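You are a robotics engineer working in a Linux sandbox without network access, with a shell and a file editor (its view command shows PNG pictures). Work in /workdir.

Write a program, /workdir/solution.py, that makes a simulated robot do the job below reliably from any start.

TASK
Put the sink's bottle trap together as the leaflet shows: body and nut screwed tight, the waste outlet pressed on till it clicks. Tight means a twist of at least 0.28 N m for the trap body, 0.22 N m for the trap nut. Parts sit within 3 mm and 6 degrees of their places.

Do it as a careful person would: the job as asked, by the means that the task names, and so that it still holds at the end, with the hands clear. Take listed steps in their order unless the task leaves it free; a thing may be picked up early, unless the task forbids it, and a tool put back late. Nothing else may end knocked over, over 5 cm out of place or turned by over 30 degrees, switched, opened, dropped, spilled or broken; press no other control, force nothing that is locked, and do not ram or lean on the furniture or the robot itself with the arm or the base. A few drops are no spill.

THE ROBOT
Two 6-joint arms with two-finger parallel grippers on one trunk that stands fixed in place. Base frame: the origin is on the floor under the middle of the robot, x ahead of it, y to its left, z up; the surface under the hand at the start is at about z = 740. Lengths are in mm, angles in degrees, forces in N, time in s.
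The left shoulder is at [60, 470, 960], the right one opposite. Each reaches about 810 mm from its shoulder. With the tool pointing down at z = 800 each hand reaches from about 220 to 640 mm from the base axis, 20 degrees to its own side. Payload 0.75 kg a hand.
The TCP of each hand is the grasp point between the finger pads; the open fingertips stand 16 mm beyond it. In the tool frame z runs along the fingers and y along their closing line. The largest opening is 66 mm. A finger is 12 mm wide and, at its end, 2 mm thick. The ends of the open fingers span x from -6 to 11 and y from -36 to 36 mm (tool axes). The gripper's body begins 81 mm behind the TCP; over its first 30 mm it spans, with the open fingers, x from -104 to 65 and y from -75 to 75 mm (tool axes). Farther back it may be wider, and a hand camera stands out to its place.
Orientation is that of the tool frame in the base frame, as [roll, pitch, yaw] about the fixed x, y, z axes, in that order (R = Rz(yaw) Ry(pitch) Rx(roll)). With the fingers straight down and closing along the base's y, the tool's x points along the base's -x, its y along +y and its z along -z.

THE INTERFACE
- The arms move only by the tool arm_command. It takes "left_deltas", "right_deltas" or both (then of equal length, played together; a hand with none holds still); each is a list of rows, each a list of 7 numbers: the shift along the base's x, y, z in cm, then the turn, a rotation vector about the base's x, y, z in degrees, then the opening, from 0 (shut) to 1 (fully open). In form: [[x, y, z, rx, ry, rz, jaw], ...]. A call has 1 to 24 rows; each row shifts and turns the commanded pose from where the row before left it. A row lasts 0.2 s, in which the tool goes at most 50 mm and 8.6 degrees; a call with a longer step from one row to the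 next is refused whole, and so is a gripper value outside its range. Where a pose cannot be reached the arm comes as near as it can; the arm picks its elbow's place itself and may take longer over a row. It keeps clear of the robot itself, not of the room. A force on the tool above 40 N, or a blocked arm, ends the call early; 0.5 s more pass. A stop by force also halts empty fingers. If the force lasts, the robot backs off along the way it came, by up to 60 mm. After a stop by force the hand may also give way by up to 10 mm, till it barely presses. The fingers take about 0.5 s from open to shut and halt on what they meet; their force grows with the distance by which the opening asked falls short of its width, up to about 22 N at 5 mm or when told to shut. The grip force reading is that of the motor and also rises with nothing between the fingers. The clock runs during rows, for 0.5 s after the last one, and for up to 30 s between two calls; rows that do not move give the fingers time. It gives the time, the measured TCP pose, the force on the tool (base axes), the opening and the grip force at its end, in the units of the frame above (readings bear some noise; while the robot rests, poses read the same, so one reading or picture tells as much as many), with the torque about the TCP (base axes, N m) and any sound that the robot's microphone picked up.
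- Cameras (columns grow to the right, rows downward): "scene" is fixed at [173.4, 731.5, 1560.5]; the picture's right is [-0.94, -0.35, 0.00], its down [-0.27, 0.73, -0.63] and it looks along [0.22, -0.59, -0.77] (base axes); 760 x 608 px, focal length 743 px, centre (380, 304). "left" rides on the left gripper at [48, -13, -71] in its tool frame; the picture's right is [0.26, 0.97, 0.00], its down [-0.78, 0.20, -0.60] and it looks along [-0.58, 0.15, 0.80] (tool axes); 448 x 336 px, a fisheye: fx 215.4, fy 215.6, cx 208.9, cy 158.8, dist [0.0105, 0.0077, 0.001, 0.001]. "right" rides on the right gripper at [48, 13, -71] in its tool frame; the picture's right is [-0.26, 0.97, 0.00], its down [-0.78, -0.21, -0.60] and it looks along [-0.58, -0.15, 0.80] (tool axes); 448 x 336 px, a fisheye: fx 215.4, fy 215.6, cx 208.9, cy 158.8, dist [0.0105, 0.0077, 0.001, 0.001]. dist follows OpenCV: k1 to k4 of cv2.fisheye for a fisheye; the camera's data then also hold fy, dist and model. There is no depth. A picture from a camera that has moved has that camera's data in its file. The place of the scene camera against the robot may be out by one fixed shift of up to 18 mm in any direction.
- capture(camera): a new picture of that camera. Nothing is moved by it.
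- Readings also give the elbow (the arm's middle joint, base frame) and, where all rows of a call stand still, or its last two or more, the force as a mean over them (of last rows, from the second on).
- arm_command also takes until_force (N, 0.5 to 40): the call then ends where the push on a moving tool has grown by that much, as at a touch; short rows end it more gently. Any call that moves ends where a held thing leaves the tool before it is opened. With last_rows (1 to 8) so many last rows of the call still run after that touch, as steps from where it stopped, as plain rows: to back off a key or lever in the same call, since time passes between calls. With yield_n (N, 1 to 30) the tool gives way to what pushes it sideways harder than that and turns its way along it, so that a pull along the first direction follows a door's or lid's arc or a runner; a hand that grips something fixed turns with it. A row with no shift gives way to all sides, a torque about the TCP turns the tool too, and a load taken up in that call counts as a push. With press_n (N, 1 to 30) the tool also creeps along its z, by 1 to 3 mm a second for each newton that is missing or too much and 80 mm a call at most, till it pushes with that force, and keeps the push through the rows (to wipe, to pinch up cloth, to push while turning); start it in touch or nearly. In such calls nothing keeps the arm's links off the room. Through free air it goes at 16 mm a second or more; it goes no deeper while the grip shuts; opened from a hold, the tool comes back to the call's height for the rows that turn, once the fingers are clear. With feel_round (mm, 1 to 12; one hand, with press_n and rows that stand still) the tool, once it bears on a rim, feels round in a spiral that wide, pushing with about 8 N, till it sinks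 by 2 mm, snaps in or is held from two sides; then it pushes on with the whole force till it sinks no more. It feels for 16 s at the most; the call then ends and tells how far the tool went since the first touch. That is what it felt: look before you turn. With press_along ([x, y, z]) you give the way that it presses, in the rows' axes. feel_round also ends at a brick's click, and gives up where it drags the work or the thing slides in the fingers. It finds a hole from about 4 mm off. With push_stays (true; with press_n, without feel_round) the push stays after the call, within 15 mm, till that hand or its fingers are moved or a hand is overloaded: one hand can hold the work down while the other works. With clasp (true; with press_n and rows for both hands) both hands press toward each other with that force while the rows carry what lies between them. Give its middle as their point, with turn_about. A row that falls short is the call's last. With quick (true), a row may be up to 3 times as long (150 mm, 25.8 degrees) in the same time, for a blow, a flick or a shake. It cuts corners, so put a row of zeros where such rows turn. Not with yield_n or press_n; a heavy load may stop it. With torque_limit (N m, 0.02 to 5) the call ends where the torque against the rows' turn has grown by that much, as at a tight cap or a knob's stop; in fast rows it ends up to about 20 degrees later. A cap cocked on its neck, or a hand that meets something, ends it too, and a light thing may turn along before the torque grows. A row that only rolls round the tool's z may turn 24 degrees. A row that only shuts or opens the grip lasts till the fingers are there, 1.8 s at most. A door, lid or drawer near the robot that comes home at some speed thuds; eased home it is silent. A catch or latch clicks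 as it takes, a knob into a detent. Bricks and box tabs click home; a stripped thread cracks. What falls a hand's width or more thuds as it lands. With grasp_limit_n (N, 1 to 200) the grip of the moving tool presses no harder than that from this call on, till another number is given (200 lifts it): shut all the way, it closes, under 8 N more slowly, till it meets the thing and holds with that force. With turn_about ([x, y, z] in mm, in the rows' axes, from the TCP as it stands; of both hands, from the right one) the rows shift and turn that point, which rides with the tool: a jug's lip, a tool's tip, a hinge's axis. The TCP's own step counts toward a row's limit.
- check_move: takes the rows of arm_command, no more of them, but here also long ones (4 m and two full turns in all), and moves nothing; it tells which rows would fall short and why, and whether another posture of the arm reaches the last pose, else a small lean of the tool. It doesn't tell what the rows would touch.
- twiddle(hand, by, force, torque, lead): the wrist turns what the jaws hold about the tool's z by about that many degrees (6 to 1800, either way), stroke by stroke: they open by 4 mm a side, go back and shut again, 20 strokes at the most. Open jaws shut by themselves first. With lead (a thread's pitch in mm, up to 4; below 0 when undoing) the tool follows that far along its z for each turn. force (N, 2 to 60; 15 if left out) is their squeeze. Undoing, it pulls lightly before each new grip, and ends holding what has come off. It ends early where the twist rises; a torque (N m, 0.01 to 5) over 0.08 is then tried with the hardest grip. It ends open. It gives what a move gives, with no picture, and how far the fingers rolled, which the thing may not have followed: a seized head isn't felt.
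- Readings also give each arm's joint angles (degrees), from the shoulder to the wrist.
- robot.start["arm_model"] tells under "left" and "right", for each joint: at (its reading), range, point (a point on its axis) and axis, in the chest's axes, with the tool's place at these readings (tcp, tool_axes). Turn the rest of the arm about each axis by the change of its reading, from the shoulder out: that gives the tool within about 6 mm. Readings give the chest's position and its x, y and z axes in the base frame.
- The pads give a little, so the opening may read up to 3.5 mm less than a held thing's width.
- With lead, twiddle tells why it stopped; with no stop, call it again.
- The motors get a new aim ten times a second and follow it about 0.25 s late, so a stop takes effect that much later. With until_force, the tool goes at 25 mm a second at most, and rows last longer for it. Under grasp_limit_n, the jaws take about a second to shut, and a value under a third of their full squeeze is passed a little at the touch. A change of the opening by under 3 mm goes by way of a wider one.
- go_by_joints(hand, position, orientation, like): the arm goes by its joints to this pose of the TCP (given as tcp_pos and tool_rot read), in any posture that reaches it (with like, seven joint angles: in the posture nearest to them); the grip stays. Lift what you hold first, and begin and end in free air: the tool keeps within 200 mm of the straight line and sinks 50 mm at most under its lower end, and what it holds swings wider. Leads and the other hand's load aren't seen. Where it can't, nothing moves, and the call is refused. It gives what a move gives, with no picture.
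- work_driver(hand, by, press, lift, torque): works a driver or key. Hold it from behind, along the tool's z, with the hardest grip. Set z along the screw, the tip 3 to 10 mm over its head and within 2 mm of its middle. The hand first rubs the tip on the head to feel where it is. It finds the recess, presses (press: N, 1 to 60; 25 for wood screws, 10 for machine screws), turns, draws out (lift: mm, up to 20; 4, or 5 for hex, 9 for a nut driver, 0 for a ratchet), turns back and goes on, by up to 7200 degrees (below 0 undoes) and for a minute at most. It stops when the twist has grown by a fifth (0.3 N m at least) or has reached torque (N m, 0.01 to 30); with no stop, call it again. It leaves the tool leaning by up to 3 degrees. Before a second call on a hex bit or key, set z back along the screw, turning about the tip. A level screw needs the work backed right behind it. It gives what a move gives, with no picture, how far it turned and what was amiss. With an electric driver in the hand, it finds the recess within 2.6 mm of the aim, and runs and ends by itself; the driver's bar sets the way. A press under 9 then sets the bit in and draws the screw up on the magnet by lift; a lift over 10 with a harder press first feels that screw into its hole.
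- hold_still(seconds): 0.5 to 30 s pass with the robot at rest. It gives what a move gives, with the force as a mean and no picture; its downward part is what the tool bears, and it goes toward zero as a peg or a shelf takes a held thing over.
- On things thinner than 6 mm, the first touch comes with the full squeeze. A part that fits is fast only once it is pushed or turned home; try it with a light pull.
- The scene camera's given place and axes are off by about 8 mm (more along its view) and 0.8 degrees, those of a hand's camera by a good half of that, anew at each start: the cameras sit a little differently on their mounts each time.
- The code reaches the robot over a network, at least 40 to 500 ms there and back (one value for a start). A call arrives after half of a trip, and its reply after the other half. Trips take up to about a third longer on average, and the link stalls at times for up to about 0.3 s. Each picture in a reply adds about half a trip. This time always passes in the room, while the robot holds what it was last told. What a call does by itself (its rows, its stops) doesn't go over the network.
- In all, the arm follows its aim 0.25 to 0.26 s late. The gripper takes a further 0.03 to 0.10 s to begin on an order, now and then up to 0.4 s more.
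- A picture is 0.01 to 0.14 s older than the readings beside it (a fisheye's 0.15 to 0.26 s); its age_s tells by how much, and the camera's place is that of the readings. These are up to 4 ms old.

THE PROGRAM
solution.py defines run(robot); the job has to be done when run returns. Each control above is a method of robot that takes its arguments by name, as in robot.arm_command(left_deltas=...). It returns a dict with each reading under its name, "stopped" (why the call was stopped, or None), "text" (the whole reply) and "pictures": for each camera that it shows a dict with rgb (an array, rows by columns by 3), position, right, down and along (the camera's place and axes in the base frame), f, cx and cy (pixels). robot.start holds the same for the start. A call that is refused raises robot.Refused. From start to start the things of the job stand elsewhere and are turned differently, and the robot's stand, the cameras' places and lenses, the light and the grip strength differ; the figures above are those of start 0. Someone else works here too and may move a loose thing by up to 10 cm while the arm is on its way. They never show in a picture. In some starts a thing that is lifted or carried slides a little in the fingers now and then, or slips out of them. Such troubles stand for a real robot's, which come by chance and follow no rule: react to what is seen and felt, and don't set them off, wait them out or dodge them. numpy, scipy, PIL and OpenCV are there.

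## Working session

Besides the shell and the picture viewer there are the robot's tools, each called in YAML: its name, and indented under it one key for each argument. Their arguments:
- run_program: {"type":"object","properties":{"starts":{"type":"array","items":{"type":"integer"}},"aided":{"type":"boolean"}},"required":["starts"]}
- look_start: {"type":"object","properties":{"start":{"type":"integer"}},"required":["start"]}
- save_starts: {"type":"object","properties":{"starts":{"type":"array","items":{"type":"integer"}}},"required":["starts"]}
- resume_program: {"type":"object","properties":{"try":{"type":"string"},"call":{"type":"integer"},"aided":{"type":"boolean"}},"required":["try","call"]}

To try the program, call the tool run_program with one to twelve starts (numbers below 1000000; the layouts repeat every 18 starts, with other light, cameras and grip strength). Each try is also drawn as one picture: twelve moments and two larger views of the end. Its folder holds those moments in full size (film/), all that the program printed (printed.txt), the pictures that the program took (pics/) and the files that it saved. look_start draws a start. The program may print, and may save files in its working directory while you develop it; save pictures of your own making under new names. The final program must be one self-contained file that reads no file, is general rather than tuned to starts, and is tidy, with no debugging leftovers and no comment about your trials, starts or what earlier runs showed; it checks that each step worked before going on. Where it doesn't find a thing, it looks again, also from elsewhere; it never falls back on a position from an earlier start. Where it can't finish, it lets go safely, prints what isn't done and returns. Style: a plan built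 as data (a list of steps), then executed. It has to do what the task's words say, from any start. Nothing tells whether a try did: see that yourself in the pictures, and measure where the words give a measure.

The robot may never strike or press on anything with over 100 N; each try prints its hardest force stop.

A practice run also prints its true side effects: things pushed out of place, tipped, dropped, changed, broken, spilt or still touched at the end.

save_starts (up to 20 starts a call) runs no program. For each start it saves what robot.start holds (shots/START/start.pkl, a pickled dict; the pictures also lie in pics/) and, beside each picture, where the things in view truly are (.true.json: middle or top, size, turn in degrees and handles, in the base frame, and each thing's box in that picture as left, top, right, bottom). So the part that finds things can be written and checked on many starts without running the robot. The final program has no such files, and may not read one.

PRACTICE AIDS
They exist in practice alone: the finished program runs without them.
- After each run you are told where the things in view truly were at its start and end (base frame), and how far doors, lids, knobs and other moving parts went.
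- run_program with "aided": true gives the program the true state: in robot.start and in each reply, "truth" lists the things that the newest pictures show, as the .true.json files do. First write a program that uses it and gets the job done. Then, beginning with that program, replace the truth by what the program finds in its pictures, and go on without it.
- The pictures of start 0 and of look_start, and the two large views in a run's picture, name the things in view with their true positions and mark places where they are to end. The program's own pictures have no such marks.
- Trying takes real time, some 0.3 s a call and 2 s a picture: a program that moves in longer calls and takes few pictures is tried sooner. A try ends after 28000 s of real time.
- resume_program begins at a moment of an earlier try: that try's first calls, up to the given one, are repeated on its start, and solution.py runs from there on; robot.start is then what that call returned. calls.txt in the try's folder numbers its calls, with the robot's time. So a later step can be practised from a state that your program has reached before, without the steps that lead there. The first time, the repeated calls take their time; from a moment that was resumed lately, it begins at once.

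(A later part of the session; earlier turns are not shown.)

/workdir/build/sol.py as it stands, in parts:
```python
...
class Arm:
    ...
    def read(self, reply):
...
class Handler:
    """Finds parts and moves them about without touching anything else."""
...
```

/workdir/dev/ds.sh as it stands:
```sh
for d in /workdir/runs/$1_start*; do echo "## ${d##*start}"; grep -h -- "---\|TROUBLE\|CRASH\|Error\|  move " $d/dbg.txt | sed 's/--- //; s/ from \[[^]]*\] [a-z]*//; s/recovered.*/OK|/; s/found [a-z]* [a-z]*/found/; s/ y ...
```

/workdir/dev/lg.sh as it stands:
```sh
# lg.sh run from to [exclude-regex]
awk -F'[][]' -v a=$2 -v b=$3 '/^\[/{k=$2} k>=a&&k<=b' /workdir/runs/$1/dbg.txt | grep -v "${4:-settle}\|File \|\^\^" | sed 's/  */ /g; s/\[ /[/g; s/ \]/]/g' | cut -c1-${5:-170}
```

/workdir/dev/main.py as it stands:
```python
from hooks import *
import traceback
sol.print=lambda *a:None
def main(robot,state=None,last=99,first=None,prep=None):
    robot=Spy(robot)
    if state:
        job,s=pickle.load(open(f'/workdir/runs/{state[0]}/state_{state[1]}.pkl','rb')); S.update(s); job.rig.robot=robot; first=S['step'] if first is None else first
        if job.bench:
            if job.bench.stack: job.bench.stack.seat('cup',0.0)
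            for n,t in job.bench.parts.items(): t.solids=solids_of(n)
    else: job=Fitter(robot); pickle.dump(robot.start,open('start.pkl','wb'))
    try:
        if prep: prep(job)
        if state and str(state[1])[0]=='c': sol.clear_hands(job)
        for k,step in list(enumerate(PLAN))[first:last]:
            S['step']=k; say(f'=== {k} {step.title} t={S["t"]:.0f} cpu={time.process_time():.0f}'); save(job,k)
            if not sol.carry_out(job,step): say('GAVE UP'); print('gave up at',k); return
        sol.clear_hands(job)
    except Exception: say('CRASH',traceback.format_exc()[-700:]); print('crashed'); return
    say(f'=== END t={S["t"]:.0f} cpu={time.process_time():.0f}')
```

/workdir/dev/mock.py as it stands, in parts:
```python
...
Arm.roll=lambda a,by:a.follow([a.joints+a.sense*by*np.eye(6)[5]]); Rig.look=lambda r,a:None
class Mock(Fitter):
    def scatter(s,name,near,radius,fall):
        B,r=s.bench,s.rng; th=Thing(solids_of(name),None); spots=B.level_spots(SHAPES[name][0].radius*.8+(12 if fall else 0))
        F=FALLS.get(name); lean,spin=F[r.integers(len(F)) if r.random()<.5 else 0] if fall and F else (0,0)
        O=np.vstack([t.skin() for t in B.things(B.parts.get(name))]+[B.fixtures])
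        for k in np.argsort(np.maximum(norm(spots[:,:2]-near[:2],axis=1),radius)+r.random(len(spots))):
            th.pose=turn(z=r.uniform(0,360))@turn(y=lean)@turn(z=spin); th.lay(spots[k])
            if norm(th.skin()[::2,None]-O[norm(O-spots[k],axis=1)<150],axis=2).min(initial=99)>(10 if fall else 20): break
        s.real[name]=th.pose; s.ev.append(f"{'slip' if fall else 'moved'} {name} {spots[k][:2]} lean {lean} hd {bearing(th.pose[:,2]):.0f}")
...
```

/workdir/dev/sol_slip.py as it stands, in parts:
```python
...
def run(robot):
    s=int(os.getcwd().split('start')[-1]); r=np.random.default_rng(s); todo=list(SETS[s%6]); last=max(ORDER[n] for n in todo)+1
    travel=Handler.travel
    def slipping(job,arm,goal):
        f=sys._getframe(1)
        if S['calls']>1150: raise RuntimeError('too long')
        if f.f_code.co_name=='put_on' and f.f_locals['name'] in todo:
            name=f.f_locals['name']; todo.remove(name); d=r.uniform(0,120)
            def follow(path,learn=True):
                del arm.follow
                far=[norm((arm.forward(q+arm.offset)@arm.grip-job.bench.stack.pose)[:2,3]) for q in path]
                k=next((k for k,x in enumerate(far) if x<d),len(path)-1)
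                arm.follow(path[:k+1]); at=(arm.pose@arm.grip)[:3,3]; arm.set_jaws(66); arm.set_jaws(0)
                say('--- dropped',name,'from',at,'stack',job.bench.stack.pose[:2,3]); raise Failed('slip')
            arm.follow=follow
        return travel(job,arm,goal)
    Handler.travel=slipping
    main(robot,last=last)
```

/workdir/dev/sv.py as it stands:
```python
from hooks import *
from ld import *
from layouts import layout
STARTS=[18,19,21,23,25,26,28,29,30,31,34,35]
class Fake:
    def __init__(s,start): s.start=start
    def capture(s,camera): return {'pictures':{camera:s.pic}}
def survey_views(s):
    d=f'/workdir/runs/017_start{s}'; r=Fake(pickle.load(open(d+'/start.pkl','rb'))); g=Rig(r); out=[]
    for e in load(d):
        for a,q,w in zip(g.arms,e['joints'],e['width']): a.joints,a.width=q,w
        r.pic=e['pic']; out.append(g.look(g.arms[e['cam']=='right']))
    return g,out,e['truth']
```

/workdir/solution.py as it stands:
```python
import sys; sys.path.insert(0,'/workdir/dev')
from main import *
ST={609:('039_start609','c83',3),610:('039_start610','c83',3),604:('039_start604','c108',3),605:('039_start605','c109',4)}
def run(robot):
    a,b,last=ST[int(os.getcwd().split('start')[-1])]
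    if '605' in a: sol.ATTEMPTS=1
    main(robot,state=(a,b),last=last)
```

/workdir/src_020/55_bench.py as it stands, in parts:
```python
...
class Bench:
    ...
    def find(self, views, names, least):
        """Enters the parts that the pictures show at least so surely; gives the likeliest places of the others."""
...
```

```bash
cd /workdir && grep -n "rig" dev/mock.py | cut -c1-220 | head; sed -i 's/^class Mock(Fitter):/Rig.cracked=False\nclass Mock(Fitter):/' dev/mock.py; timeout 550 python3 dev/mock.py 0 36 > /tmp/m0 2>&1; tail -n 38 /tmp/m0 | cut -c1-100 | grep -v " ok"
```

```text
9:    J=a.rig.job
17:Arm.press=lambda a,f:setattr(a.rig,'clicked',True); Arm.ease=lambda a:None; Arm.restate_aim=lambda a:None; Arm.allows=lambda a,p:True
43:        if arm.load is not st and s.rig.other(arm).load is not st: st.pose=upright(st.pose); st.pose[2,3]=st.site[2]
55:    J=Mock.__new__(Mock); J.rig=new.rig; J.rig.job=J; J.bench=B=old.bench if L in SRC else pickle.load(open(f'/workdir/dev/bench{L+18}.pkl','rb'))
57:    for a,b in zip(J.rig.arms,old.rig.arms): a.offset=b.offset
36 of 36
```

```bash
cd /workdir && python3 - <<'EOF'
t=open('dev/sol_slip.py').read()
t=t.replace("d=r.uniform(0,120)","d=120*r.uniform()**1.5").replace("S['calls']>1150","S['calls']>1100")
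i=t.index('SETS='); j=t.index('\n',i)
t=t[:i]+"SETS=[['seal','seal','body','pipe'],['seal','body','body','washer'],['seal','body','pipe','nut'],['seal','washer','outlet','sieve'],['seal','seal','body','body'],['body','pipe','washer','washer']]"+t[j:]
t=t.replace("    Handler.travel=slipping","    Handler.travel=slipping\n    again=Handler.find_again\n    def find(job,name):\n        if S['truth'].get(name,{}).get('centre',[0,0,800])[2]<600: raise RuntimeError('floor '+name)\n        again(job,name)\n    Handler.find_again=find")
open('dev/sol_slip.py','w').write(t)
EOF
cp dev/sol_slip.py solution.py; rm -rf src_044; cp -r src src_044
```

```text
(no output)
```

run_program:
  starts: [612,613,614,615,616,617,618,619,620,621,622,623]
  aided: true

```text
start 612: the program ran to its end; ended at 2070 s after 1101 calls; force stops 0; side effects: none; picture: runs/044_start612/film.png
truly, at the start (base frame, mm): trap cup middle [391.0, 164.0, 773.0], turned -10.0 degrees; black trap seal middle [328.0, 378.0, 754.0], turned -81.0 degrees; inlet pipe middle [531.0, 203.0, 790.0], turned 147.0 degrees; red washer middle [274.0, 160.0, 744.0], turned -125.0 degrees; waste sieve middle [518.0, 131.0, 758.0], turned 79.0 degrees; trap body middle [450.0, 327.0, 786.0], turned 83.0 degrees; trap nut middle [331.0, -172.0, 752.0], turned 65.0 degrees; waste outlet middle [322.0, 17.0, 765.0], turned -52.0 degrees; blue tray middle [408.0, -25.0, 746.0], turned -90.0 degrees; blue tray middle [397.0, 353.0, 746.0], turned -81.0 degrees; bottle trap leaflet middle [678.0, 355.0, 873.0], turned -88.0 degrees
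truly, at the end (base frame, mm): trap cup middle [338.0, 205.0, 773.0], turned 96.0 degrees; black trap seal middle [322.0, 180.0, 769.0], turned -20.0 degrees; inlet pipe middle [531.0, 203.0, 790.0], turned 147.0 degrees; red washer middle [316.0, -74.0, 748.0], turned -170.0 degrees; waste sieve middle [419.0, -64.0, 762.0], turned -18.0 degrees; trap body middle [450.0, 327.0, 786.0], turned 83.0 degrees; trap nut middle [331.0, -172.0, 752.0], turned 65.0 degrees; waste outlet middle [592.0, 3.0, 761.0], turned -174.0 degrees; bottle trap leaflet middle [678.0, 355.0, 873.0], turned -88.0 degrees; blue tray middle [397.0, 353.0, 746.0], turned -81.0 degrees; blue tray middle [408.0, -25.0, 746.0], turned -90.0 degrees
crashed

start 613: the program ran to its end; ended at 1066 s after 604 calls; force stops 0; side effects: none; picture: runs/044_start613/film.png
truly, at the start (base frame, mm): trap cup middle [533.0, 184.0, 773.0], turned -43.0 degrees; black trap seal middle [417.0, 397.0, 754.0], turned -90.0 degrees; inlet pipe middle [381.0, -7.0, 794.0], turned 24.0 degrees; red washer middle [446.0, 150.0, 744.0], turned 102.0 degrees; waste sieve middle [313.0, 151.0, 758.0], turned 167.0 degrees; trap body middle [530.0, 389.0, 786.0], turned -29.0 degrees; trap nut middle [405.0, -157.0, 752.0], turned -154.0 degrees; waste outlet middle [538.0, -178.0, 761.0], turned -175.0 degrees; blue tray middle [458.0, -25.0, 746.0], turned -90.0 degrees; blue tray middle [482.0, 363.0, 746.0], turned -90.0 degrees
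truly, at the end (base frame, mm): trap cup middle [372.0, 202.0, 773.0], turned 144.0 degrees; black trap seal middle [372.0, 202.0, 794.0], turned -18.0 degrees; inlet pipe middle [372.0, 202.0, 886.0], turned 41.0 degrees; red washer middle [372.0, 202.0, 884.0], turned 2.0 degrees; waste sieve middle [313.0, 151.0, 758.0], turned 167.0 degrees; trap body middle [375.0, 216.0, 838.0], turned 77.0 degrees; trap nut middle [405.0, -157.0, 752.0], turned -154.0 degrees; waste outlet middle [538.0, -178.0, 761.0], turned -175.0 degrees; blue tray middle [480.0, 365.0, 746.0], turned -90.0 degrees

start 614: the program ran to its end; ended at 1721 s after 947 calls; force stops 1, the hardest at 40 N; side effects: none; picture: runs/044_start614/film.png
truly, at the start (base frame, mm): trap cup middle [437.0, 70.0, 773.0], turned -110.0 degrees; black trap seal middle [293.0, 299.0, 754.0], turned -96.0 degrees; inlet pipe middle [515.0, -203.0, 790.0], turned -65.0 degrees; red washer middle [272.0, -5.0, 744.0], turned -63.0 degrees; waste sieve middle [455.0, -26.0, 758.0], turned 35.0 degrees; trap body middle [454.0, 279.0, 786.0], turned -61.0 degrees; trap nut middle [283.0, 75.0, 752.0], turned 158.0 degrees; waste outlet middle [301.0, -225.0, 765.0], turned -158.0 degrees; blue tray middle [354.0, 257.0, 746.0], turned -96.0 degrees; bottle trap leaflet middle [643.0, 138.0, 873.0], turned -83.0 degrees; blue tray middle [344.0, -197.0, 746.0], turned -82.0 degrees
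truly, at the end (base frame, mm): trap cup middle [457.0, 105.0, 773.0], turned -7.0 degrees; black trap seal middle [321.0, -329.0, 742.0], turned 69.0 degrees; inlet pipe middle [515.0, -203.0, 790.0], turned -65.0 degrees; red washer middle [272.0, -5.0, 744.0], turned -63.0 degrees; waste sieve middle [485.0, -67.0, 758.0], turned 31.0 degrees; trap body middle [454.0, 279.0, 786.0], turned -61.0 degrees; trap nut middle [335.0, -81.0, 752.0], turned -168.0 degrees; waste outlet middle [301.0, -225.0, 765.0], turned -158.0 degrees; blue tray middle [354.0, 257.0, 746.0], turned -96.0 degrees; blue tray middle [344.0, -197.0, 746.0], turned -82.0 degrees
gave up at 2

start 615: the program ran to its end; ended at 1280 s after 767 calls; force stops 0; side effects: none; picture: runs/044_start615/film.png
truly, at the start (base frame, mm): trap cup middle [482.0, 104.0, 773.0], turned -96.0 degrees; black trap seal middle [393.0, 350.0, 754.0], turned -90.0 degrees; inlet pipe middle [427.0, -183.0, 790.0], turned 120.0 degrees; red washer middle [343.0, 431.0, 744.0], turned 163.0 degrees; waste sieve middle [529.0, -210.0, 758.0], turned -111.0 degrees; trap body middle [385.0, 98.0, 782.0], turned 59.0 degrees; trap nut middle [552.0, -44.0, 756.0], turned 101.0 degrees; waste outlet middle [579.0, 46.0, 761.0], turned -105.0 degrees; blue tray middle [458.0, -75.0, 746.0], turned -90.0 degrees; blue tray middle [458.0, 315.0, 746.0], turned -90.0 degrees
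truly, at the end (base frame, mm): trap cup middle [383.0, -64.0, 777.0], turned 128.0 degrees; black trap seal middle [383.0, -65.0, 798.0], turned -105.0 degrees; inlet pipe middle [383.0, -64.0, 890.0], turned 106.0 degrees; waste sieve middle [383.0, -64.0, 963.0], turned -101.0 degrees; trap body middle [394.0, -74.0, 842.0], turned -42.0 degrees; trap nut middle [383.0, -64.0, 885.0], turned 112.0 degrees; waste outlet middle [383.0, -64.0, 945.0], turned -9.0 degrees; blue tray middle [458.0, 315.0, 746.0], turned -90.0 degrees; blue tray middle [459.0, -75.0, 746.0], turned -90.0 degrees

start 616: the program ran to its end; ended at 1115 s after 526 calls; force stops 0; side effects: none; picture: runs/044_start616/film.png
truly, at the start (base frame, mm): trap cup middle [531.0, 24.0, 773.0], turned 31.0 degrees; black trap seal middle [288.0, 322.0, 754.0], turned -88.0 degrees; inlet pipe middle [513.0, -89.0, 794.0], turned -12.0 degrees; red washer middle [496.0, 129.0, 744.0], turned 94.0 degrees; waste sieve middle [441.0, 25.0, 758.0], turned 137.0 degrees; trap body middle [382.0, 312.0, 786.0], turned -115.0 degrees; trap nut middle [303.0, 95.0, 752.0], turned 19.0 degrees; waste outlet middle [562.0, -194.0, 761.0], turned 106.0 degrees; blue tray middle [409.0, -131.0, 746.0], turned -88.0 degrees; blue tray middle [354.0, 289.0, 746.0], turned -88.0 degrees; bottle trap leaflet middle [705.0, 216.0, 873.0], turned -87.0 degrees
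truly, at the end (base frame, mm): trap cup middle [348.0, -1.0, 773.0], turned 20.0 degrees; black trap seal middle [349.0, -1.0, 794.0], turned 118.0 degrees; inlet pipe middle [513.0, -89.0, 794.0], turned -12.0 degrees; red washer middle [496.0, 129.0, 744.0], turned 94.0 degrees; waste sieve middle [457.0, 8.0, 758.0], turned 133.0 degrees; trap body middle [363.0, -2.0, 838.0], turned -5.0 degrees; trap nut middle [291.0, 98.0, 752.0], turned 28.0 degrees; waste outlet middle [562.0, -194.0, 761.0], turned 106.0 degrees; blue tray middle [354.0, 290.0, 746.0], turned -88.0 degrees; blue tray middle [409.0, -131.0, 746.0], turned -88.0 degrees

start 617: the program ran to its end; ended at 1648 s after 732 calls; force stops 5, the hardest at 46 N; side effects: none; picture: runs/044_start617/film.png
truly, at the start (base frame, mm): trap cup middle [432.0, 115.0, 773.0], turned 38.0 degrees; black trap seal middle [349.0, 396.0, 754.0], turned -83.0 degrees; inlet pipe middle [449.0, -57.0, 794.0], turned -59.0 degrees; red washer middle [336.0, 138.0, 744.0], turned -15.0 degrees; waste sieve middle [536.0, 182.0, 758.0], turned -159.0 degrees; trap body middle [369.0, 306.0, 786.0], turned 166.0 degrees; trap nut middle [380.0, -85.0, 756.0], turned -168.0 degrees; waste outlet middle [553.0, -36.0, 761.0], turned -108.0 degrees; blue tray middle [408.0, -70.0, 746.0], turned -76.0 degrees; blue tray middle [418.0, 370.0, 746.0], turned -83.0 degrees
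truly, at the end (base frame, mm): trap cup middle [379.0, 32.0, 769.0], turned -86.0 degrees; black trap seal middle [423.0, 176.0, 742.0], turned 52.0 degrees; inlet pipe middle [486.0, -203.0, 762.0], turned 21.0 degrees; red washer middle [321.0, 162.0, 744.0], turned -25.0 degrees; waste sieve middle [536.0, 182.0, 758.0], turned -159.0 degrees; trap body middle [454.0, 25.0, 769.0], turned -84.0 degrees; trap nut middle [370.0, -115.0, 756.0], turned -169.0 degrees; waste outlet middle [553.0, -36.0, 761.0], turned -108.0 degrees; blue tray middle [418.0, 370.0, 746.0], turned -83.0 degrees; blue tray middle [414.0, -87.0, 746.0], turned -73.0 degrees; bottle trap leaflet middle [698.0, 295.0, 873.0], turned -95.0 degrees
gave up at 3

start 618: the program ran to its end; ended at 1091 s after 580 calls; force stops 0; side effects: none; picture: runs/044_start618/film.png
truly, at the start (base frame, mm): trap cup middle [317.0, -11.0, 773.0], turned 124.0 degrees; black trap seal middle [391.0, 270.0, 754.0], turned -96.0 degrees; inlet pipe middle [436.0, 31.0, 790.0], turned -102.0 degrees; red washer middle [310.0, 71.0, 744.0], turned -147.0 degrees; waste sieve middle [382.0, -234.0, 762.0], turned -43.0 degrees; trap body middle [548.0, 177.0, 786.0], turned 30.0 degrees; trap nut middle [627.0, -141.0, 752.0], turned -23.0 degrees; waste outlet middle [567.0, -324.0, 761.0], turned 58.0 degrees; blue tray middle [452.0, 228.0, 746.0], turned -96.0 degrees; blue tray middle [458.0, -175.0, 746.0], turned -90.0 degrees; bottle trap leaflet middle [751.0, 127.0, 873.0], turned -82.0 degrees
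truly, at the end (base frame, mm): trap cup middle [352.0, 16.0, 773.0], turned 110.0 degrees; black trap seal middle [352.0, 16.0, 794.0], turned 7.0 degrees; inlet pipe middle [426.0, -148.0, 794.0], turned -117.0 degrees; red washer middle [547.0, 8.0, 744.0], turned -127.0 degrees; trap body middle [548.0, 177.0, 786.0], turned 30.0 degrees; trap nut middle [627.0, -141.0, 752.0], turned -23.0 degrees; waste outlet middle [567.0, -324.0, 761.0], turned 58.0 degrees; blue tray middle [452.0, 228.0, 746.0], turned -96.0 degrees; blue tray middle [458.0, -175.0, 746.0], turned -90.0 degrees
gave up at 2

start 619: the program ran to its end; ended at 2064 s after 967 calls; force stops 0; side effects: none; picture: runs/044_start619/film.png
truly, at the start (base frame, mm): trap cup middle [296.0, 179.0, 773.0], turned 90.0 degrees; black trap seal middle [260.0, 401.0, 754.0], turned -83.0 degrees; inlet pipe middle [455.0, 187.0, 790.0], turned 140.0 degrees; red washer middle [318.0, 321.0, 748.0], turned -104.0 degrees; waste sieve middle [405.0, 115.0, 758.0], turned 129.0 degrees; trap body middle [359.0, 500.0, 782.0], turned -135.0 degrees; trap nut middle [527.0, 24.0, 752.0], turned 100.0 degrees; waste outlet middle [444.0, -146.0, 761.0], turned 6.0 degrees; blue tray middle [358.0, -25.0, 746.0], turned -90.0 degrees; blue tray middle [328.0, 374.0, 746.0], turned -83.0 degrees; bottle trap leaflet middle [660.0, 312.0, 873.0], turned -106.0 degrees
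truly, at the end (base frame, mm): trap cup middle [338.0, 212.0, 773.0], turned -143.0 degrees; black trap seal middle [320.0, 187.0, 769.0], turned -34.0 degrees; inlet pipe middle [455.0, 187.0, 790.0], turned 140.0 degrees; red washer middle [318.0, 321.0, 748.0], turned -104.0 degrees; waste sieve middle [288.0, -185.0, 758.0], turned 54.0 degrees; trap body middle [359.0, 500.0, 782.0], turned -135.0 degrees; trap nut middle [527.0, 24.0, 752.0], turned 100.0 degrees; waste outlet middle [444.0, -146.0, 761.0], turned 6.0 degrees; blue tray middle [328.0, 374.0, 746.0], turned -83.0 degrees; bottle trap leaflet middle [660.0, 312.0, 873.0], turned -106.0 degrees; blue tray middle [358.0, -25.0, 746.0], turned -90.0 degrees
gave up at 2

start 620: the program ran to its end; ended at 1549 s after 905 calls; force stops 0; side effects: none; picture: runs/044_start620/film.png
truly, at the start (base frame, mm): trap cup middle [463.0, 209.0, 773.0], turned -28.0 degrees; black trap seal middle [266.0, 414.0, 754.0], turned -94.0 degrees; inlet pipe middle [372.0, 234.0, 790.0], turned -29.0 degrees; red washer middle [405.0, 107.0, 744.0], turned 162.0 degrees; waste sieve middle [345.0, -8.0, 762.0], turned -29.0 degrees; trap body middle [376.0, 320.0, 786.0], turned 173.0 degrees; trap nut middle [310.0, 87.0, 752.0], turned 108.0 degrees; waste outlet middle [506.0, -116.0, 761.0], turned -4.0 degrees; blue tray middle [358.0, -25.0, 746.0], turned -90.0 degrees; blue tray middle [329.0, 375.0, 746.0], turned -94.0 degrees; bottle trap leaflet middle [646.0, 311.0, 873.0], turned -92.0 degrees
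truly, at the end (base frame, mm): trap cup middle [358.0, -155.0, 773.0], turned -91.0 degrees; black trap seal middle [358.0, -155.0, 794.0], turned 98.0 degrees; inlet pipe middle [358.0, -155.0, 886.0], turned -144.0 degrees; waste sieve middle [345.0, -2.0, 762.0], turned -22.0 degrees; trap body middle [373.0, -155.0, 838.0], turned 0.0 degrees; trap nut middle [358.0, -155.0, 881.0], turned -162.0 degrees; waste outlet middle [508.0, -116.0, 761.0], turned -5.0 degrees; blue tray middle [329.0, 375.0, 746.0], turned -94.0 degrees; bottle trap leaflet middle [646.0, 311.0, 873.0], turned -92.0 degrees; blue tray middle [362.0, -26.0, 746.0], turned -90.0 degrees

start 621: the program ran to its end; ended at 855 s after 420 calls; force stops 0; side effects: none; picture: runs/044_start621/film.png
truly, at the start (base frame, mm): trap cup middle [388.0, 147.0, 773.0], turned -169.0 degrees; black trap seal middle [341.0, 361.0, 754.0], turned -93.0 degrees; inlet pipe middle [612.0, -89.0, 790.0], turned -156.0 degrees; red washer middle [292.0, 211.0, 744.0], turned 61.0 degrees; waste sieve middle [423.0, -184.0, 758.0], turned -168.0 degrees; trap body middle [420.0, 255.0, 786.0], turned -20.0 degrees; trap nut middle [563.0, -208.0, 752.0], turned -85.0 degrees; waste outlet middle [579.0, 110.0, 761.0], turned -175.0 degrees; blue tray middle [458.0, -75.0, 746.0], turned -90.0 degrees; blue tray middle [404.0, 323.0, 746.0], turned -93.0 degrees
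truly, at the end (base frame, mm): trap cup middle [371.0, 64.0, 773.0], turned 68.0 degrees; black trap seal middle [371.0, 64.0, 794.0], turned -137.0 degrees; inlet pipe middle [371.0, 64.0, 886.0], turned -125.0 degrees; red washer middle [1017.0, 894.0, 89.0], turned 61.0 degrees; waste sieve middle [423.0, -184.0, 758.0], turned -168.0 degrees; trap body middle [377.0, 77.0, 838.0], turned 68.0 degrees; trap nut middle [563.0, -208.0, 752.0], turned -85.0 degrees; waste outlet middle [579.0, 110.0, 761.0], turned -175.0 degrees; blue tray middle [404.0, 323.0, 746.0], turned -93.0 degrees; blue tray middle [458.0, -75.0, 746.0], turned -90.0 degrees
crashed

start 622: the program ran to its end; ended at 743 s after 398 calls; force stops 0; side effects: none; picture: runs/044_start622/film.png
truly, at the start (base frame, mm): trap cup middle [523.0, 5.0, 773.0], turned 81.0 degrees; black trap seal middle [337.0, 316.0, 754.0], turned -88.0 degrees; inlet pipe middle [302.0, 27.0, 790.0], turned 137.0 degrees; red washer middle [516.0, 146.0, 744.0], turned -91.0 degrees; waste sieve middle [389.0, 29.0, 758.0], turned -137.0 degrees; trap body middle [443.0, 346.0, 786.0], turned 2.0 degrees; trap nut middle [357.0, 109.0, 752.0], turned -123.0 degrees; waste outlet middle [570.0, -106.0, 761.0], turned 43.0 degrees; blue tray middle [347.0, -144.0, 746.0], turned -96.0 degrees; blue tray middle [403.0, 283.0, 746.0], turned -88.0 degrees
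truly, at the end (base frame, mm): trap cup middle [382.0, -171.0, 777.0], turned 39.0 degrees; black trap seal middle [320.0, -212.0, 752.0], turned -162.0 degrees; inlet pipe middle [302.0, 27.0, 790.0], turned 137.0 degrees; red washer middle [516.0, 146.0, 744.0], turned -91.0 degrees; waste sieve middle [389.0, 29.0, 758.0], turned -137.0 degrees; trap body middle [369.0, -165.0, 842.0], turned 158.0 degrees; trap nut middle [357.0, 109.0, 752.0], turned -123.0 degrees; waste outlet middle [570.0, -106.0, 761.0], turned 43.0 degrees; blue tray middle [403.0, 283.0, 746.0], turned -88.0 degrees; blue tray middle [348.0, -146.0, 746.0], turned -94.0 degrees

start 623: the program ran to its end; ended at 226 s after 117 calls; force stops 0; side effects: trap body on the floor; picture: runs/044_start623/film.png
truly, at the start (base frame, mm): trap cup middle [595.0, 206.0, 773.0], turned -126.0 degrees; black trap seal middle [450.0, 434.0, 754.0], turned -94.0 degrees; inlet pipe middle [451.0, -58.0, 794.0], turned 131.0 degrees; red washer middle [428.0, 246.0, 744.0], turned 168.0 degrees; waste sieve middle [385.0, 132.0, 758.0], turned 103.0 degrees; trap body middle [600.0, 432.0, 786.0], turned -19.0 degrees; trap nut middle [461.0, -170.0, 752.0], turned 34.0 degrees; waste outlet middle [523.0, -50.0, 765.0], turned 91.0 degrees; blue tray middle [518.0, -21.0, 746.0], turned -90.0 degrees; blue tray middle [512.0, 395.0, 746.0], turned -94.0 degrees
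truly, at the end (base frame, mm): trap cup middle [348.0, -18.0, 773.0], turned -160.0 degrees; black trap seal middle [348.0, -19.0, 794.0], turned -66.0 degrees; inlet pipe middle [451.0, -58.0, 794.0], turned 131.0 degrees; red washer middle [428.0, 246.0, 744.0], turned 168.0 degrees; waste sieve middle [385.0, 132.0, 758.0], turned 103.0 degrees; trap body middle [408.0, 1210.0, 25.0], turned -151.0 degrees; trap nut middle [461.0, -170.0, 752.0], turned 34.0 degrees; waste outlet middle [523.0, -50.0, 765.0], turned 91.0 degrees; blue tray middle [518.0, -21.0, 746.0], turned -90.0 degrees; blue tray middle [512.0, 395.0, 746.0], turned -94.0 degrees
crashed
```

```bash
cd /workdir; for s in 612 619 618 622 614 617; do echo "## $s"; grep -h -- "---\|TROUBLE\|  move \|sits\|recognise [a-z]* \[([6-9]\|site\|shut seal\|stack found" runs/044_start$s/dbg.txt | grep -v "TROUBLE slip" | sed 's/  */ /g; s/\[ /[/g; s/the [a-z]* arm stopped short: //; s/stopped in row.*hand): //; s/ | cup.*//; s/ cost.*//; s/\[(\([0-9]*\), \([0-9.]*\)).*)\]/\1 \2/' | cut -c1-100 | sed -n '3,$p' | head -24; done
```

```text
## 612
[87] --- dropped seal from [384.5 130.9 827.9] stack [396.5 113.7]
[99] sits seal 0.18 0.10 0.48 seal [383. 126.] z761 yaw-99 t59
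[136] recognise seal 64 50.0 seal [383. 126.] z761 yaw-99 t59
[229] recognise seal 67 50.0 seal [383. 126.] z761 yaw-99 t59
[229] TROUBLE no hand can get at the seal
[234] site [370. 200. 740.]
[263] move seal to [400.3 110.9 754.9] lean 53 to 32 at 2
[360] recognise seal 60 60.0 seal [353. 185.] z755 yaw21 t67
[389] move sieve to [420. -60. 744.] lean 0 to 0 at 25
[413] TROUBLE the seal can't be seen
[541] TROUBLE the seal can't be seen
[546] site [410. 110. 740.]
[574] sits seal 0.14 0.07 0.46 seal [389. 95.] z754 yaw0 t68
[702] TROUBLE the seal can't be seen
[707] site [350. 200. 740.]
[822] recognise seal 60 60.0 seal [322. 180.] z732 yaw-20 t86
[842] move outlet to [590. 0. 740.] lean 0 to 0 at 27
[868] TROUBLE the seal can't be seen
[985] move washer to [320. -70. 744.] lean 0 to 0 at 2.835038605760393
[1005] TROUBLE the seal can't be seen
## 619
[81] --- dropped seal from [336.8 21.5 831.6] stack [346.3 5.8]
[93] sits seal 0.25 0.33 0.55 seal [335. 20.] z764 yaw-111 t58
[152] recognise seal 62 0.0 seal [335. 20.] z764 yaw-111 t58
[226] TROUBLE the seal can't be seen
[231] site [350. 210. 740.]
[365] move sieve to [290. -180. 740.] lean 0 to 0 at 25
[391] TROUBLE the seal can't be seen
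[505] TROUBLE the seal can't be seen
[620] TROUBLE the seal can't be seen
[734] TROUBLE the seal can't be seen
[848] TROUBLE the seal can't be seen
[962] TROUBLE the seal can't be seen
## 618
[80] --- dropped seal from [367.8 -6.3 869.4] stack [368.7 -44.1]
[104] recognise seal 96 0.0 seal [358. 26.] z740 yaw48 t180
[120] shut seal 57.4 miss [4.6 -2. 2.9] F [-6.1 9.8 14.6]
[124] --- dropped seal from [358.7 0.7 852. ] stack [368.7 -44.1]
[148] recognise seal 95 0.0 seal [338. 33.] z740 yaw1 t0
[165] shut seal 57.2 miss [-2.8 -2.6 1.4] F [-3.9 3.6 16.3]
[184] TROUBLE the seal doesn't go down to its seat
[212] shut seal 57.8 miss [-2.3 -1.3 0.4] F [1.9 -2.1 6.3]
[234] TROUBLE the seal doesn't go down to its seat
[332] move washer to [550. 10. 740.] lean 0 to 0 at 4.440419858454801
[361] TROUBLE the seal can't be seen
[451] move pipe to [430. -150. 744.] lean 0 to 0 at 72
[471] TROUBLE the seal can't be seen
[571] TROUBLE the seal can't be seen
[576] TROUBLE there is no room on the table to work in
## 622
[73] shut seal 57.8 miss [1.7 -0.2 0.1] F [-2.3 1.3 1.2]
[93] shut seal 57.7 miss [0.9 0.4 0.3] F [0.8 -0.3 5.6]
[97] --- dropped seal from [356.3 -197.1 837.5] stack [369.6 -184.8]
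[108] sits seal -0.12 0.61 0.59 seal [357. -195.] z768 yaw60 t59
[111] move body to [290. -100. 744.] lean 0 to 0 at 72
[146] --- dropped body from [406. -158.8 834.5] stack [372.7 -186.6]
[198] recognise body 77 90.0 body [460. -137.] z735 yaw-22 t93
[199] move body to [263.2 -359.9 771. ] lean 94 to 94 at 76
[225] move body to [310. -330. 740.] lean 95 to 0 at 76
[266] --- dropped body from [403.8 -160.6 830.9] stack [372.7 -186.6]
[289] recognise body 81 90.0 body [382. -77.] z735 yaw84 t93
[290] move body to [350. -340. 740.] lean 93 to 0 at 76
## 614
[75] --- dropped seal from [389.3 91.7 825.9] stack [396.8 73.6]
[87] sits seal 0.13 0.16 0.59 seal [389. 91.] z760 yaw-95 t64
[195] TROUBLE the seal can't be seen
[200] site [370. 210. 744.]
[347] move nut to [330. -80. 740.] lean 0 to 0 at 9
[380] TROUBLE the seal can't be seen
[504] move sieve to [480. -70. 740.] lean 0 to 0 at 25
[527] TROUBLE the seal can't be seen
[657] TROUBLE the seal can't be seen
[662] site [380. 30. 740.]
[805] TROUBLE the seal can't be seen
[810] site [460. 100. 740.]
[859] recognise seal 81 80.0 seal [435. 87.] z744 yaw-33 t83
[861] move seal to [310. -339. 754.9] lean 83 to 32 at 2
[871] shut seal 57.3 miss [0.4 -0.1 -0.1] F [2.1 4.9 -0.6]
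[905] recognise seal 96 0.0 seal [320. -332.] z740 yaw68 t0
[915] TROUBLE the force on the tool passed its limit at 40 N (the readings are from after the stop);
[938] shut seal 56.1 miss [0.8 -0.7 4. ] F [-6.7 -9.6 34.4]
[939] TROUBLE the held thing left the tool; the commanded pose is now the measured one
## 617
[97] sits seal 1.18 seal [399. 73.] z792 yaw-90 t0
[113] --- dropped body from [426.5 43.3 827.1] stack [399.7 74.6]
[239] TROUBLE the body can't be seen
[244] site [430. 170. 740.]
[274] TROUBLE the stack is not where it was
[288] stack found [393.3 76.3 740. ] 1.0526744330267774 err [2.3 3.3 0. ] tilt [0. 0.]
[295] site [430. 170. 740.]
[443] move pipe to [290. -200. 740.] lean 0 to 0 at 72
[472] recognise pipe 87 100.0 pipe [479. -191.] z735 yaw23 t98
[472] TROUBLE the body can't be seen
[496] recognise body 71 90.0 body [433. -93.] z729 yaw153 t93
[497] move body to [274.1 -341.5 771.2] lean 93 to 93 at 76
[524] move body to [330. -300. 740.] lean 94 to 0 at 76
[545] move body to [290. 30. 740.] lean 0 to 0 at 72
[566] recognise body 72 0.0 body [363. -247.] z740 yaw134 t0
[567] move body to [290. 30. 740.] lean 1 to 0 at 72
[594] TROUBLE the stack is not where it was
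[616] stack found [426.5 175. 740. ] 1.5700557103940032 err [3.5 2. -4. ] tilt [0. 0.]
[672] TROUBLE the stack is not where it was
[677] TROUBLE clearing the force on the tool passed its limit at 46 N (the readings are from after t
[678] TROUBLE clearing the force on the tool passed its limit at 45 N (the readings are from after t
[679] TROUBLE clearing the force on the tool passed its limit at 45 N (the readings are from after t
[680] TROUBLE clearing the force on the tool passed its limit at 42 N (the readings are from after t
[681] TROUBLE clearing the force on the tool passed its limit at 43 N (the readings are from after t
```

```bash
cd /workdir && X='travel\|REPLY\|strange\|press\|grasps\|settle\|  load'; sh dev/lg.sh 044_start618 176 250 "$X\|  stack" 130 | head -22; echo; sh dev/lg.sh 044_start614 906 940 'travel\|strange\|grasps\|  stack' 130 | head -16; echo; sh dev/lg.sh 044_start617 113 300 "$X" 130 | head -30; echo ...;  sh dev/lg.sh 044_start617 590 677 "$X" 130 | head -40
```

```text
[177] seated [2.8 -1.3 57.1] F [-3.7 6. 10.9] seal [366. -43.] z797 yaw-1 t1 | cup [366. -43.] z740 yaw118 t1
[184] seated [1.7 -1.6 57.4] F [2.7 -1.5 16.5] seal [365. -43.] z797 yaw-1 t0 | cup [365. -43.] z740 yaw118 t1
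[184] TROUBLE the seal doesn't go down to its seat
[194] sight seal moved [-2.5 0.4 -2.1] err [2. 1.4 6.5] tilt [1.2 0.7] q 0.63 247
[198] grasp seal left tilt 8 heading -73 bank 0 seal [341. 31.] z740 yaw3 t0
[200] sight seal moved [3. -0.5 -4.] err [5. 0.9 2.5] tilt [0.8 0.7] q 0.94 243
[202] sight seal moved [0.2 -0.1 -0.1] err [5.2 0.8 2.3] tilt [0.4 0.6] q 0.89 245
[212] shut seal 57.8 miss [-2.3 -1.3 0.4] F [1.9 -2.1 6.3]
[223] hover [0.7 -1.4 70.3]
[224] entered [-1.6 4.2 56.9] rim 66 F [-5.2 6.3 2.1]
[226] seated [2.4 -1.3 57.] F [-2.8 3.9 7.2] seal [364. -46.] z797 yaw17 t1 | cup [364. -45.] z740 yaw119 t1
[232] seated [2.1 -1.2 56.3] F [1.7 -1.3 12.] seal [364. -46.] z796 yaw16 t1 | cup [364. -46.] z740 yaw119 t1
[234] seated [1.9 -1.2 56.4] F [-1.6 4.9 12.8] seal [363. -46.] z796 yaw16 t1 | cup [363. -46.] z740 yaw119 t1
[234] TROUBLE the seal doesn't go down to its seat
[244] sight seal moved [4.3 -7. 2.] err [10.4 -6.5 -19.7] tilt [0.3 0.6] q 0.35 244

[906] grasp seal right tilt 31 heading 108 bank 0 seal [320. -332.] z740 yaw68 t0
[908] sight seal moved [-0.9 -0.8 -0.1] err [-5. -1.3 2.] tilt [-1. -0.4] q 0.95 233
[910] settle 1 [0.1 0.4 -0.6 -0.8 -0.1 1.4]
[911] sight seal moved [0.2 0.7 -0.3] err [-4.8 -0.6 1.7] tilt [-1.1 -0.4] q 0.95 240
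[915] REPLY arm_command {'stopped': 'stopped in row 3 (right hand): the force on the tool passed its limit at 40 N (the readings a
[915] TROUBLE the right arm stopped short: stopped in row 3 (right hand): the force on the tool passed its limit at 40 N (the read
[924] grasp seal right tilt 31 heading 108 bank 0 seal [320. -332.] z740 yaw68 t0
[926] sight seal moved [-0.1 -0.1 0.1] err [-4.9 -0.7 1.8] tilt [-0.9 -0.4] q 0.97 233
[927] settle 0 [0.2 0. -0.2 1.2 0.3 -0.]
[928] sight seal moved [0.1 0. -0.2] err [-4.8 -0.6 1.6] tilt [-1. -0.3] q 0.97 241
[937] settle 7 [-0.6 -0.1 0.4 -1.4 0.9 -4.]
[938] shut seal 56.1 miss [0.8 -0.7 4.] F [-6.7 -9.6 34.4]
[939] REPLY arm_command {'stopped': 'stopped in row 4 (right hand): the held thing left the tool; the commanded pose is now the me
[939] TROUBLE the right arm stopped short: stopped in row 4 (right hand): the held thing left the tool; the commanded pose is now 

[113] --- dropped body from [426.5 43.3 827.1] stack [399.7 74.6]
[113] TROUBLE slip
[137] recognise body [(47, 90.0), (35, 170.0), (34, 0.0), (32, 80.0), (31, 120.0)] body [433. -93.] z729 yaw153 t93
[146] recognise body [(38, 170.0), (38, 150.0), (36, 150.0), (35, 160.0), (35, 10.0)] body [433. -93.] z729 yaw153 t93
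[155] recognise body [(34, 170.0), (32, 10.0), (32, 0.0), (29, 180.0), (29, 90.0)] body [433. -93.] z729 yaw153 t93
[165] recognise body [(39, 10.0), (33, 10.0), (28, 30.0), (27, 10.0), (26, 20.0)] body [433. -93.] z729 yaw153 t93
[211] recognise body [(37, 170.0), (34, 50.0), (34, 30.0), (34, 20.0), (33, 160.0)] body [433. -93.] z729 yaw153 t93
[220] recognise body [(46, 90.0), (34, 180.0), (33, 0.0), (32, 130.0), (32, 120.0)] body [433. -93.] z729 yaw153 t93
[230] recognise body [(26, 150.0), (24, 20.0), (24, 0.0), (23, 30.0), (22, 170.0)] body [433. -93.] z729 yaw153 t93
[239] recognise body [(33, 10.0), (29, 10.0), (26, 140.0), (26, 30.0), (25, 20.0)] body [433. -93.] z729 yaw153 t93
[239] TROUBLE the body can't be seen
[244] site [430. 170. 740.] cost 5.5 6.4 reach [476.4 739.2]
[247] stack moved [0.2 0.7 -0.2] err [2.5 1.3 3.4] tilt [0.2 -0.4] q 0.81/325
[249] stack moved [-0.6 0. -0.7] err [1.8 1.6 2.7] tilt [0.4 -0.3] q 0.76/323 0.79/313
[251] stack moved [-0.1 -0.4 -0.7] err [1.8 1. 2.1] tilt [0.2 -0.3] q 0.67/320 0.71/309 0.72/307
[253] stack moved [0.7 0.3 1.] err [2.6 1.2 3.1] tilt [0.2 -0.5] q 0.81/306
[258] gripped cup 57.2 miss [-0.9 0.4 0.9]
[274] stack moved [1.6 1.1 -2.3] err [28. 107.1 -18.4] tilt [0. -0.] q 0.20/298
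[274] TROUBLE the stack is not where it was
[288] stack found [393.3 76.3 740.] 1.0526744330267774 err [2.3 3.3 0.] tilt [0. 0.]
[291] stack moved [0.6 -2.1 3.6] err [3.4 1.4 3.6] tilt [0.2 -0.4] q 0.62/329
[293] stack moved [-0.8 0.4 -0.8] err [2.3 2.3 2.8] tilt [0.6 -0.3] q 0.59/326 0.56/310
[295] stack moved [-0.2 -0.3 -0.5] err [2.2 1.9 2.3] tilt [0.6 -0.3] q 0.56/323 0.54/309 0.64/312
[295] site [430. 170. 740.] cost 5.5 6.4 reach [476.4 739.2]
[298] stack moved [0.6 0.1 1.2] err [3. 1.7 3.5] tilt [0.2 -0.5] q 0.59/307
[300] stack moved [-0.8 0.1 -0.6] err [2.1 2.1 2.9] tilt [0.5 -0.3] q 0.58/304 0.60/318
...
[591] shut body 38.6 miss [-0.3 -0.5 -0.7] F [-1. 0.6 3.]
[594] stack moved [1.2 0.1 0.2] err [2.7 1.5 3.3] tilt [-0. 0.] q 0.40/125 rel [31.5 -25.7 87.2] [33.3 -25.9 87.]
[594] TROUBLE the stack is not where it was
[604] sight body moved [0.3 -0.4 0.1] err [2.6 3.6 3.1] tilt [-0.2 -0.7] yaw -6 q 0.72 228
[616] stack found [426.5 175. 740.] 1.5700557103940032 err [3.5 2. -4.] tilt [0. 0.]
[619] stack moved [-1. -0.6 7.1] err [2.8 1.9 3.1] tilt [0.4 -0.3] q 0.63/334
[621] stack moved [-0.6 0. -0.4] err [2. 2.2 2.6] tilt [0.7 -0.1] q 0.61/334 0.55/308
[623] stack moved [0. -0.4 -0.5] err [2. 1.9 2.1] tilt [0.7 -0.1] q 0.59/330 0.53/307 0.64/307
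[624] grasp body left tilt 0 heading -142 bank 0 body [279. 37.] z740 yaw156 t0
[627] sight body moved [0.9 0. 0.1] err [3.1 3.8 3.2] tilt [-0.1 -0.5] yaw -6 q 0.70 218
[629] sight body moved [-0.2 0.1 0.1] err [2.6 3.5 3.3] tilt [-0.3 -0.2] yaw -7 q 0.69 238
[634] shut body 38.8 miss [-0.7 -0.1 0.4] F [-0.1 0.1 -0.3]
[638] stack moved [-1.1 -4.4 -4.6] err [0.8 -3.4 -2.5] tilt [-0. 0.] q 0.45/126 rel [31.5 -20.2 92.6] [32.3 -25.9 84.]
[640] stack moved [0.2 -1.3 0.1] err [1. -4.7 -2.4] tilt [-0. 0.] q 0.38/126 0.26/87 rel [2.6 -2.8 80.1] [2.3 -7.9 75.]
[649] stack moved [-0.1 0.4 -0.3] err [-0.1 -4.3 -2.7] tilt [0. 0.] q 0.44/125 0.27/89 0.13/52 rel [0.1 -1.1 71.1] [-0.5 -7.9 66.]
[657] hover [1.9 -1.2 70.7]
[658] entered [1.8 -1.3 70.4] rim 66 F [-1.8 -1.5 17.7]
[658] AGAIN [1.8 -1.3 70.4] F [-1.8 -1.5 17.7]
[661] stack moved [2.8 6.8 -0.] err [1.7 2.5 -2.7] tilt [-0. -0.] q 0.61/38 rel [-3.2 -1.5 76.7] [-1.5 -1.9 71.]
[665] stack moved [-0.1 0.3 -0.] err [-2.3 4.7 -2.7] tilt [-0.1 -0.1] q 0.54/43 0.13/77 rel [1.8 -2.1 69.9] [-0.7 0.1 65.]
[668] hover [0.7 -0.3 69.5]
[669] entered [2.9 -2.1 69.5] rim 66 F [-2.5 1.1 12.1]
[669] AGAIN [2.9 -2.1 69.5] F [-2.5 1.1 12.1]
[672] stack moved [-3.9 -0.6 -0.1] err [-6.2 5.2 -10.8] tilt [-0. -0.] q 0.42/113 rel [5.9 -2.6 78.6] [-1.5 1.1 65.]
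[672] TROUBLE the stack is not where it was
[677] TROUBLE clearing the left arm stopped short: stopped in row 7 (left hand): the force on the tool passed its limit at 46 N (t
```

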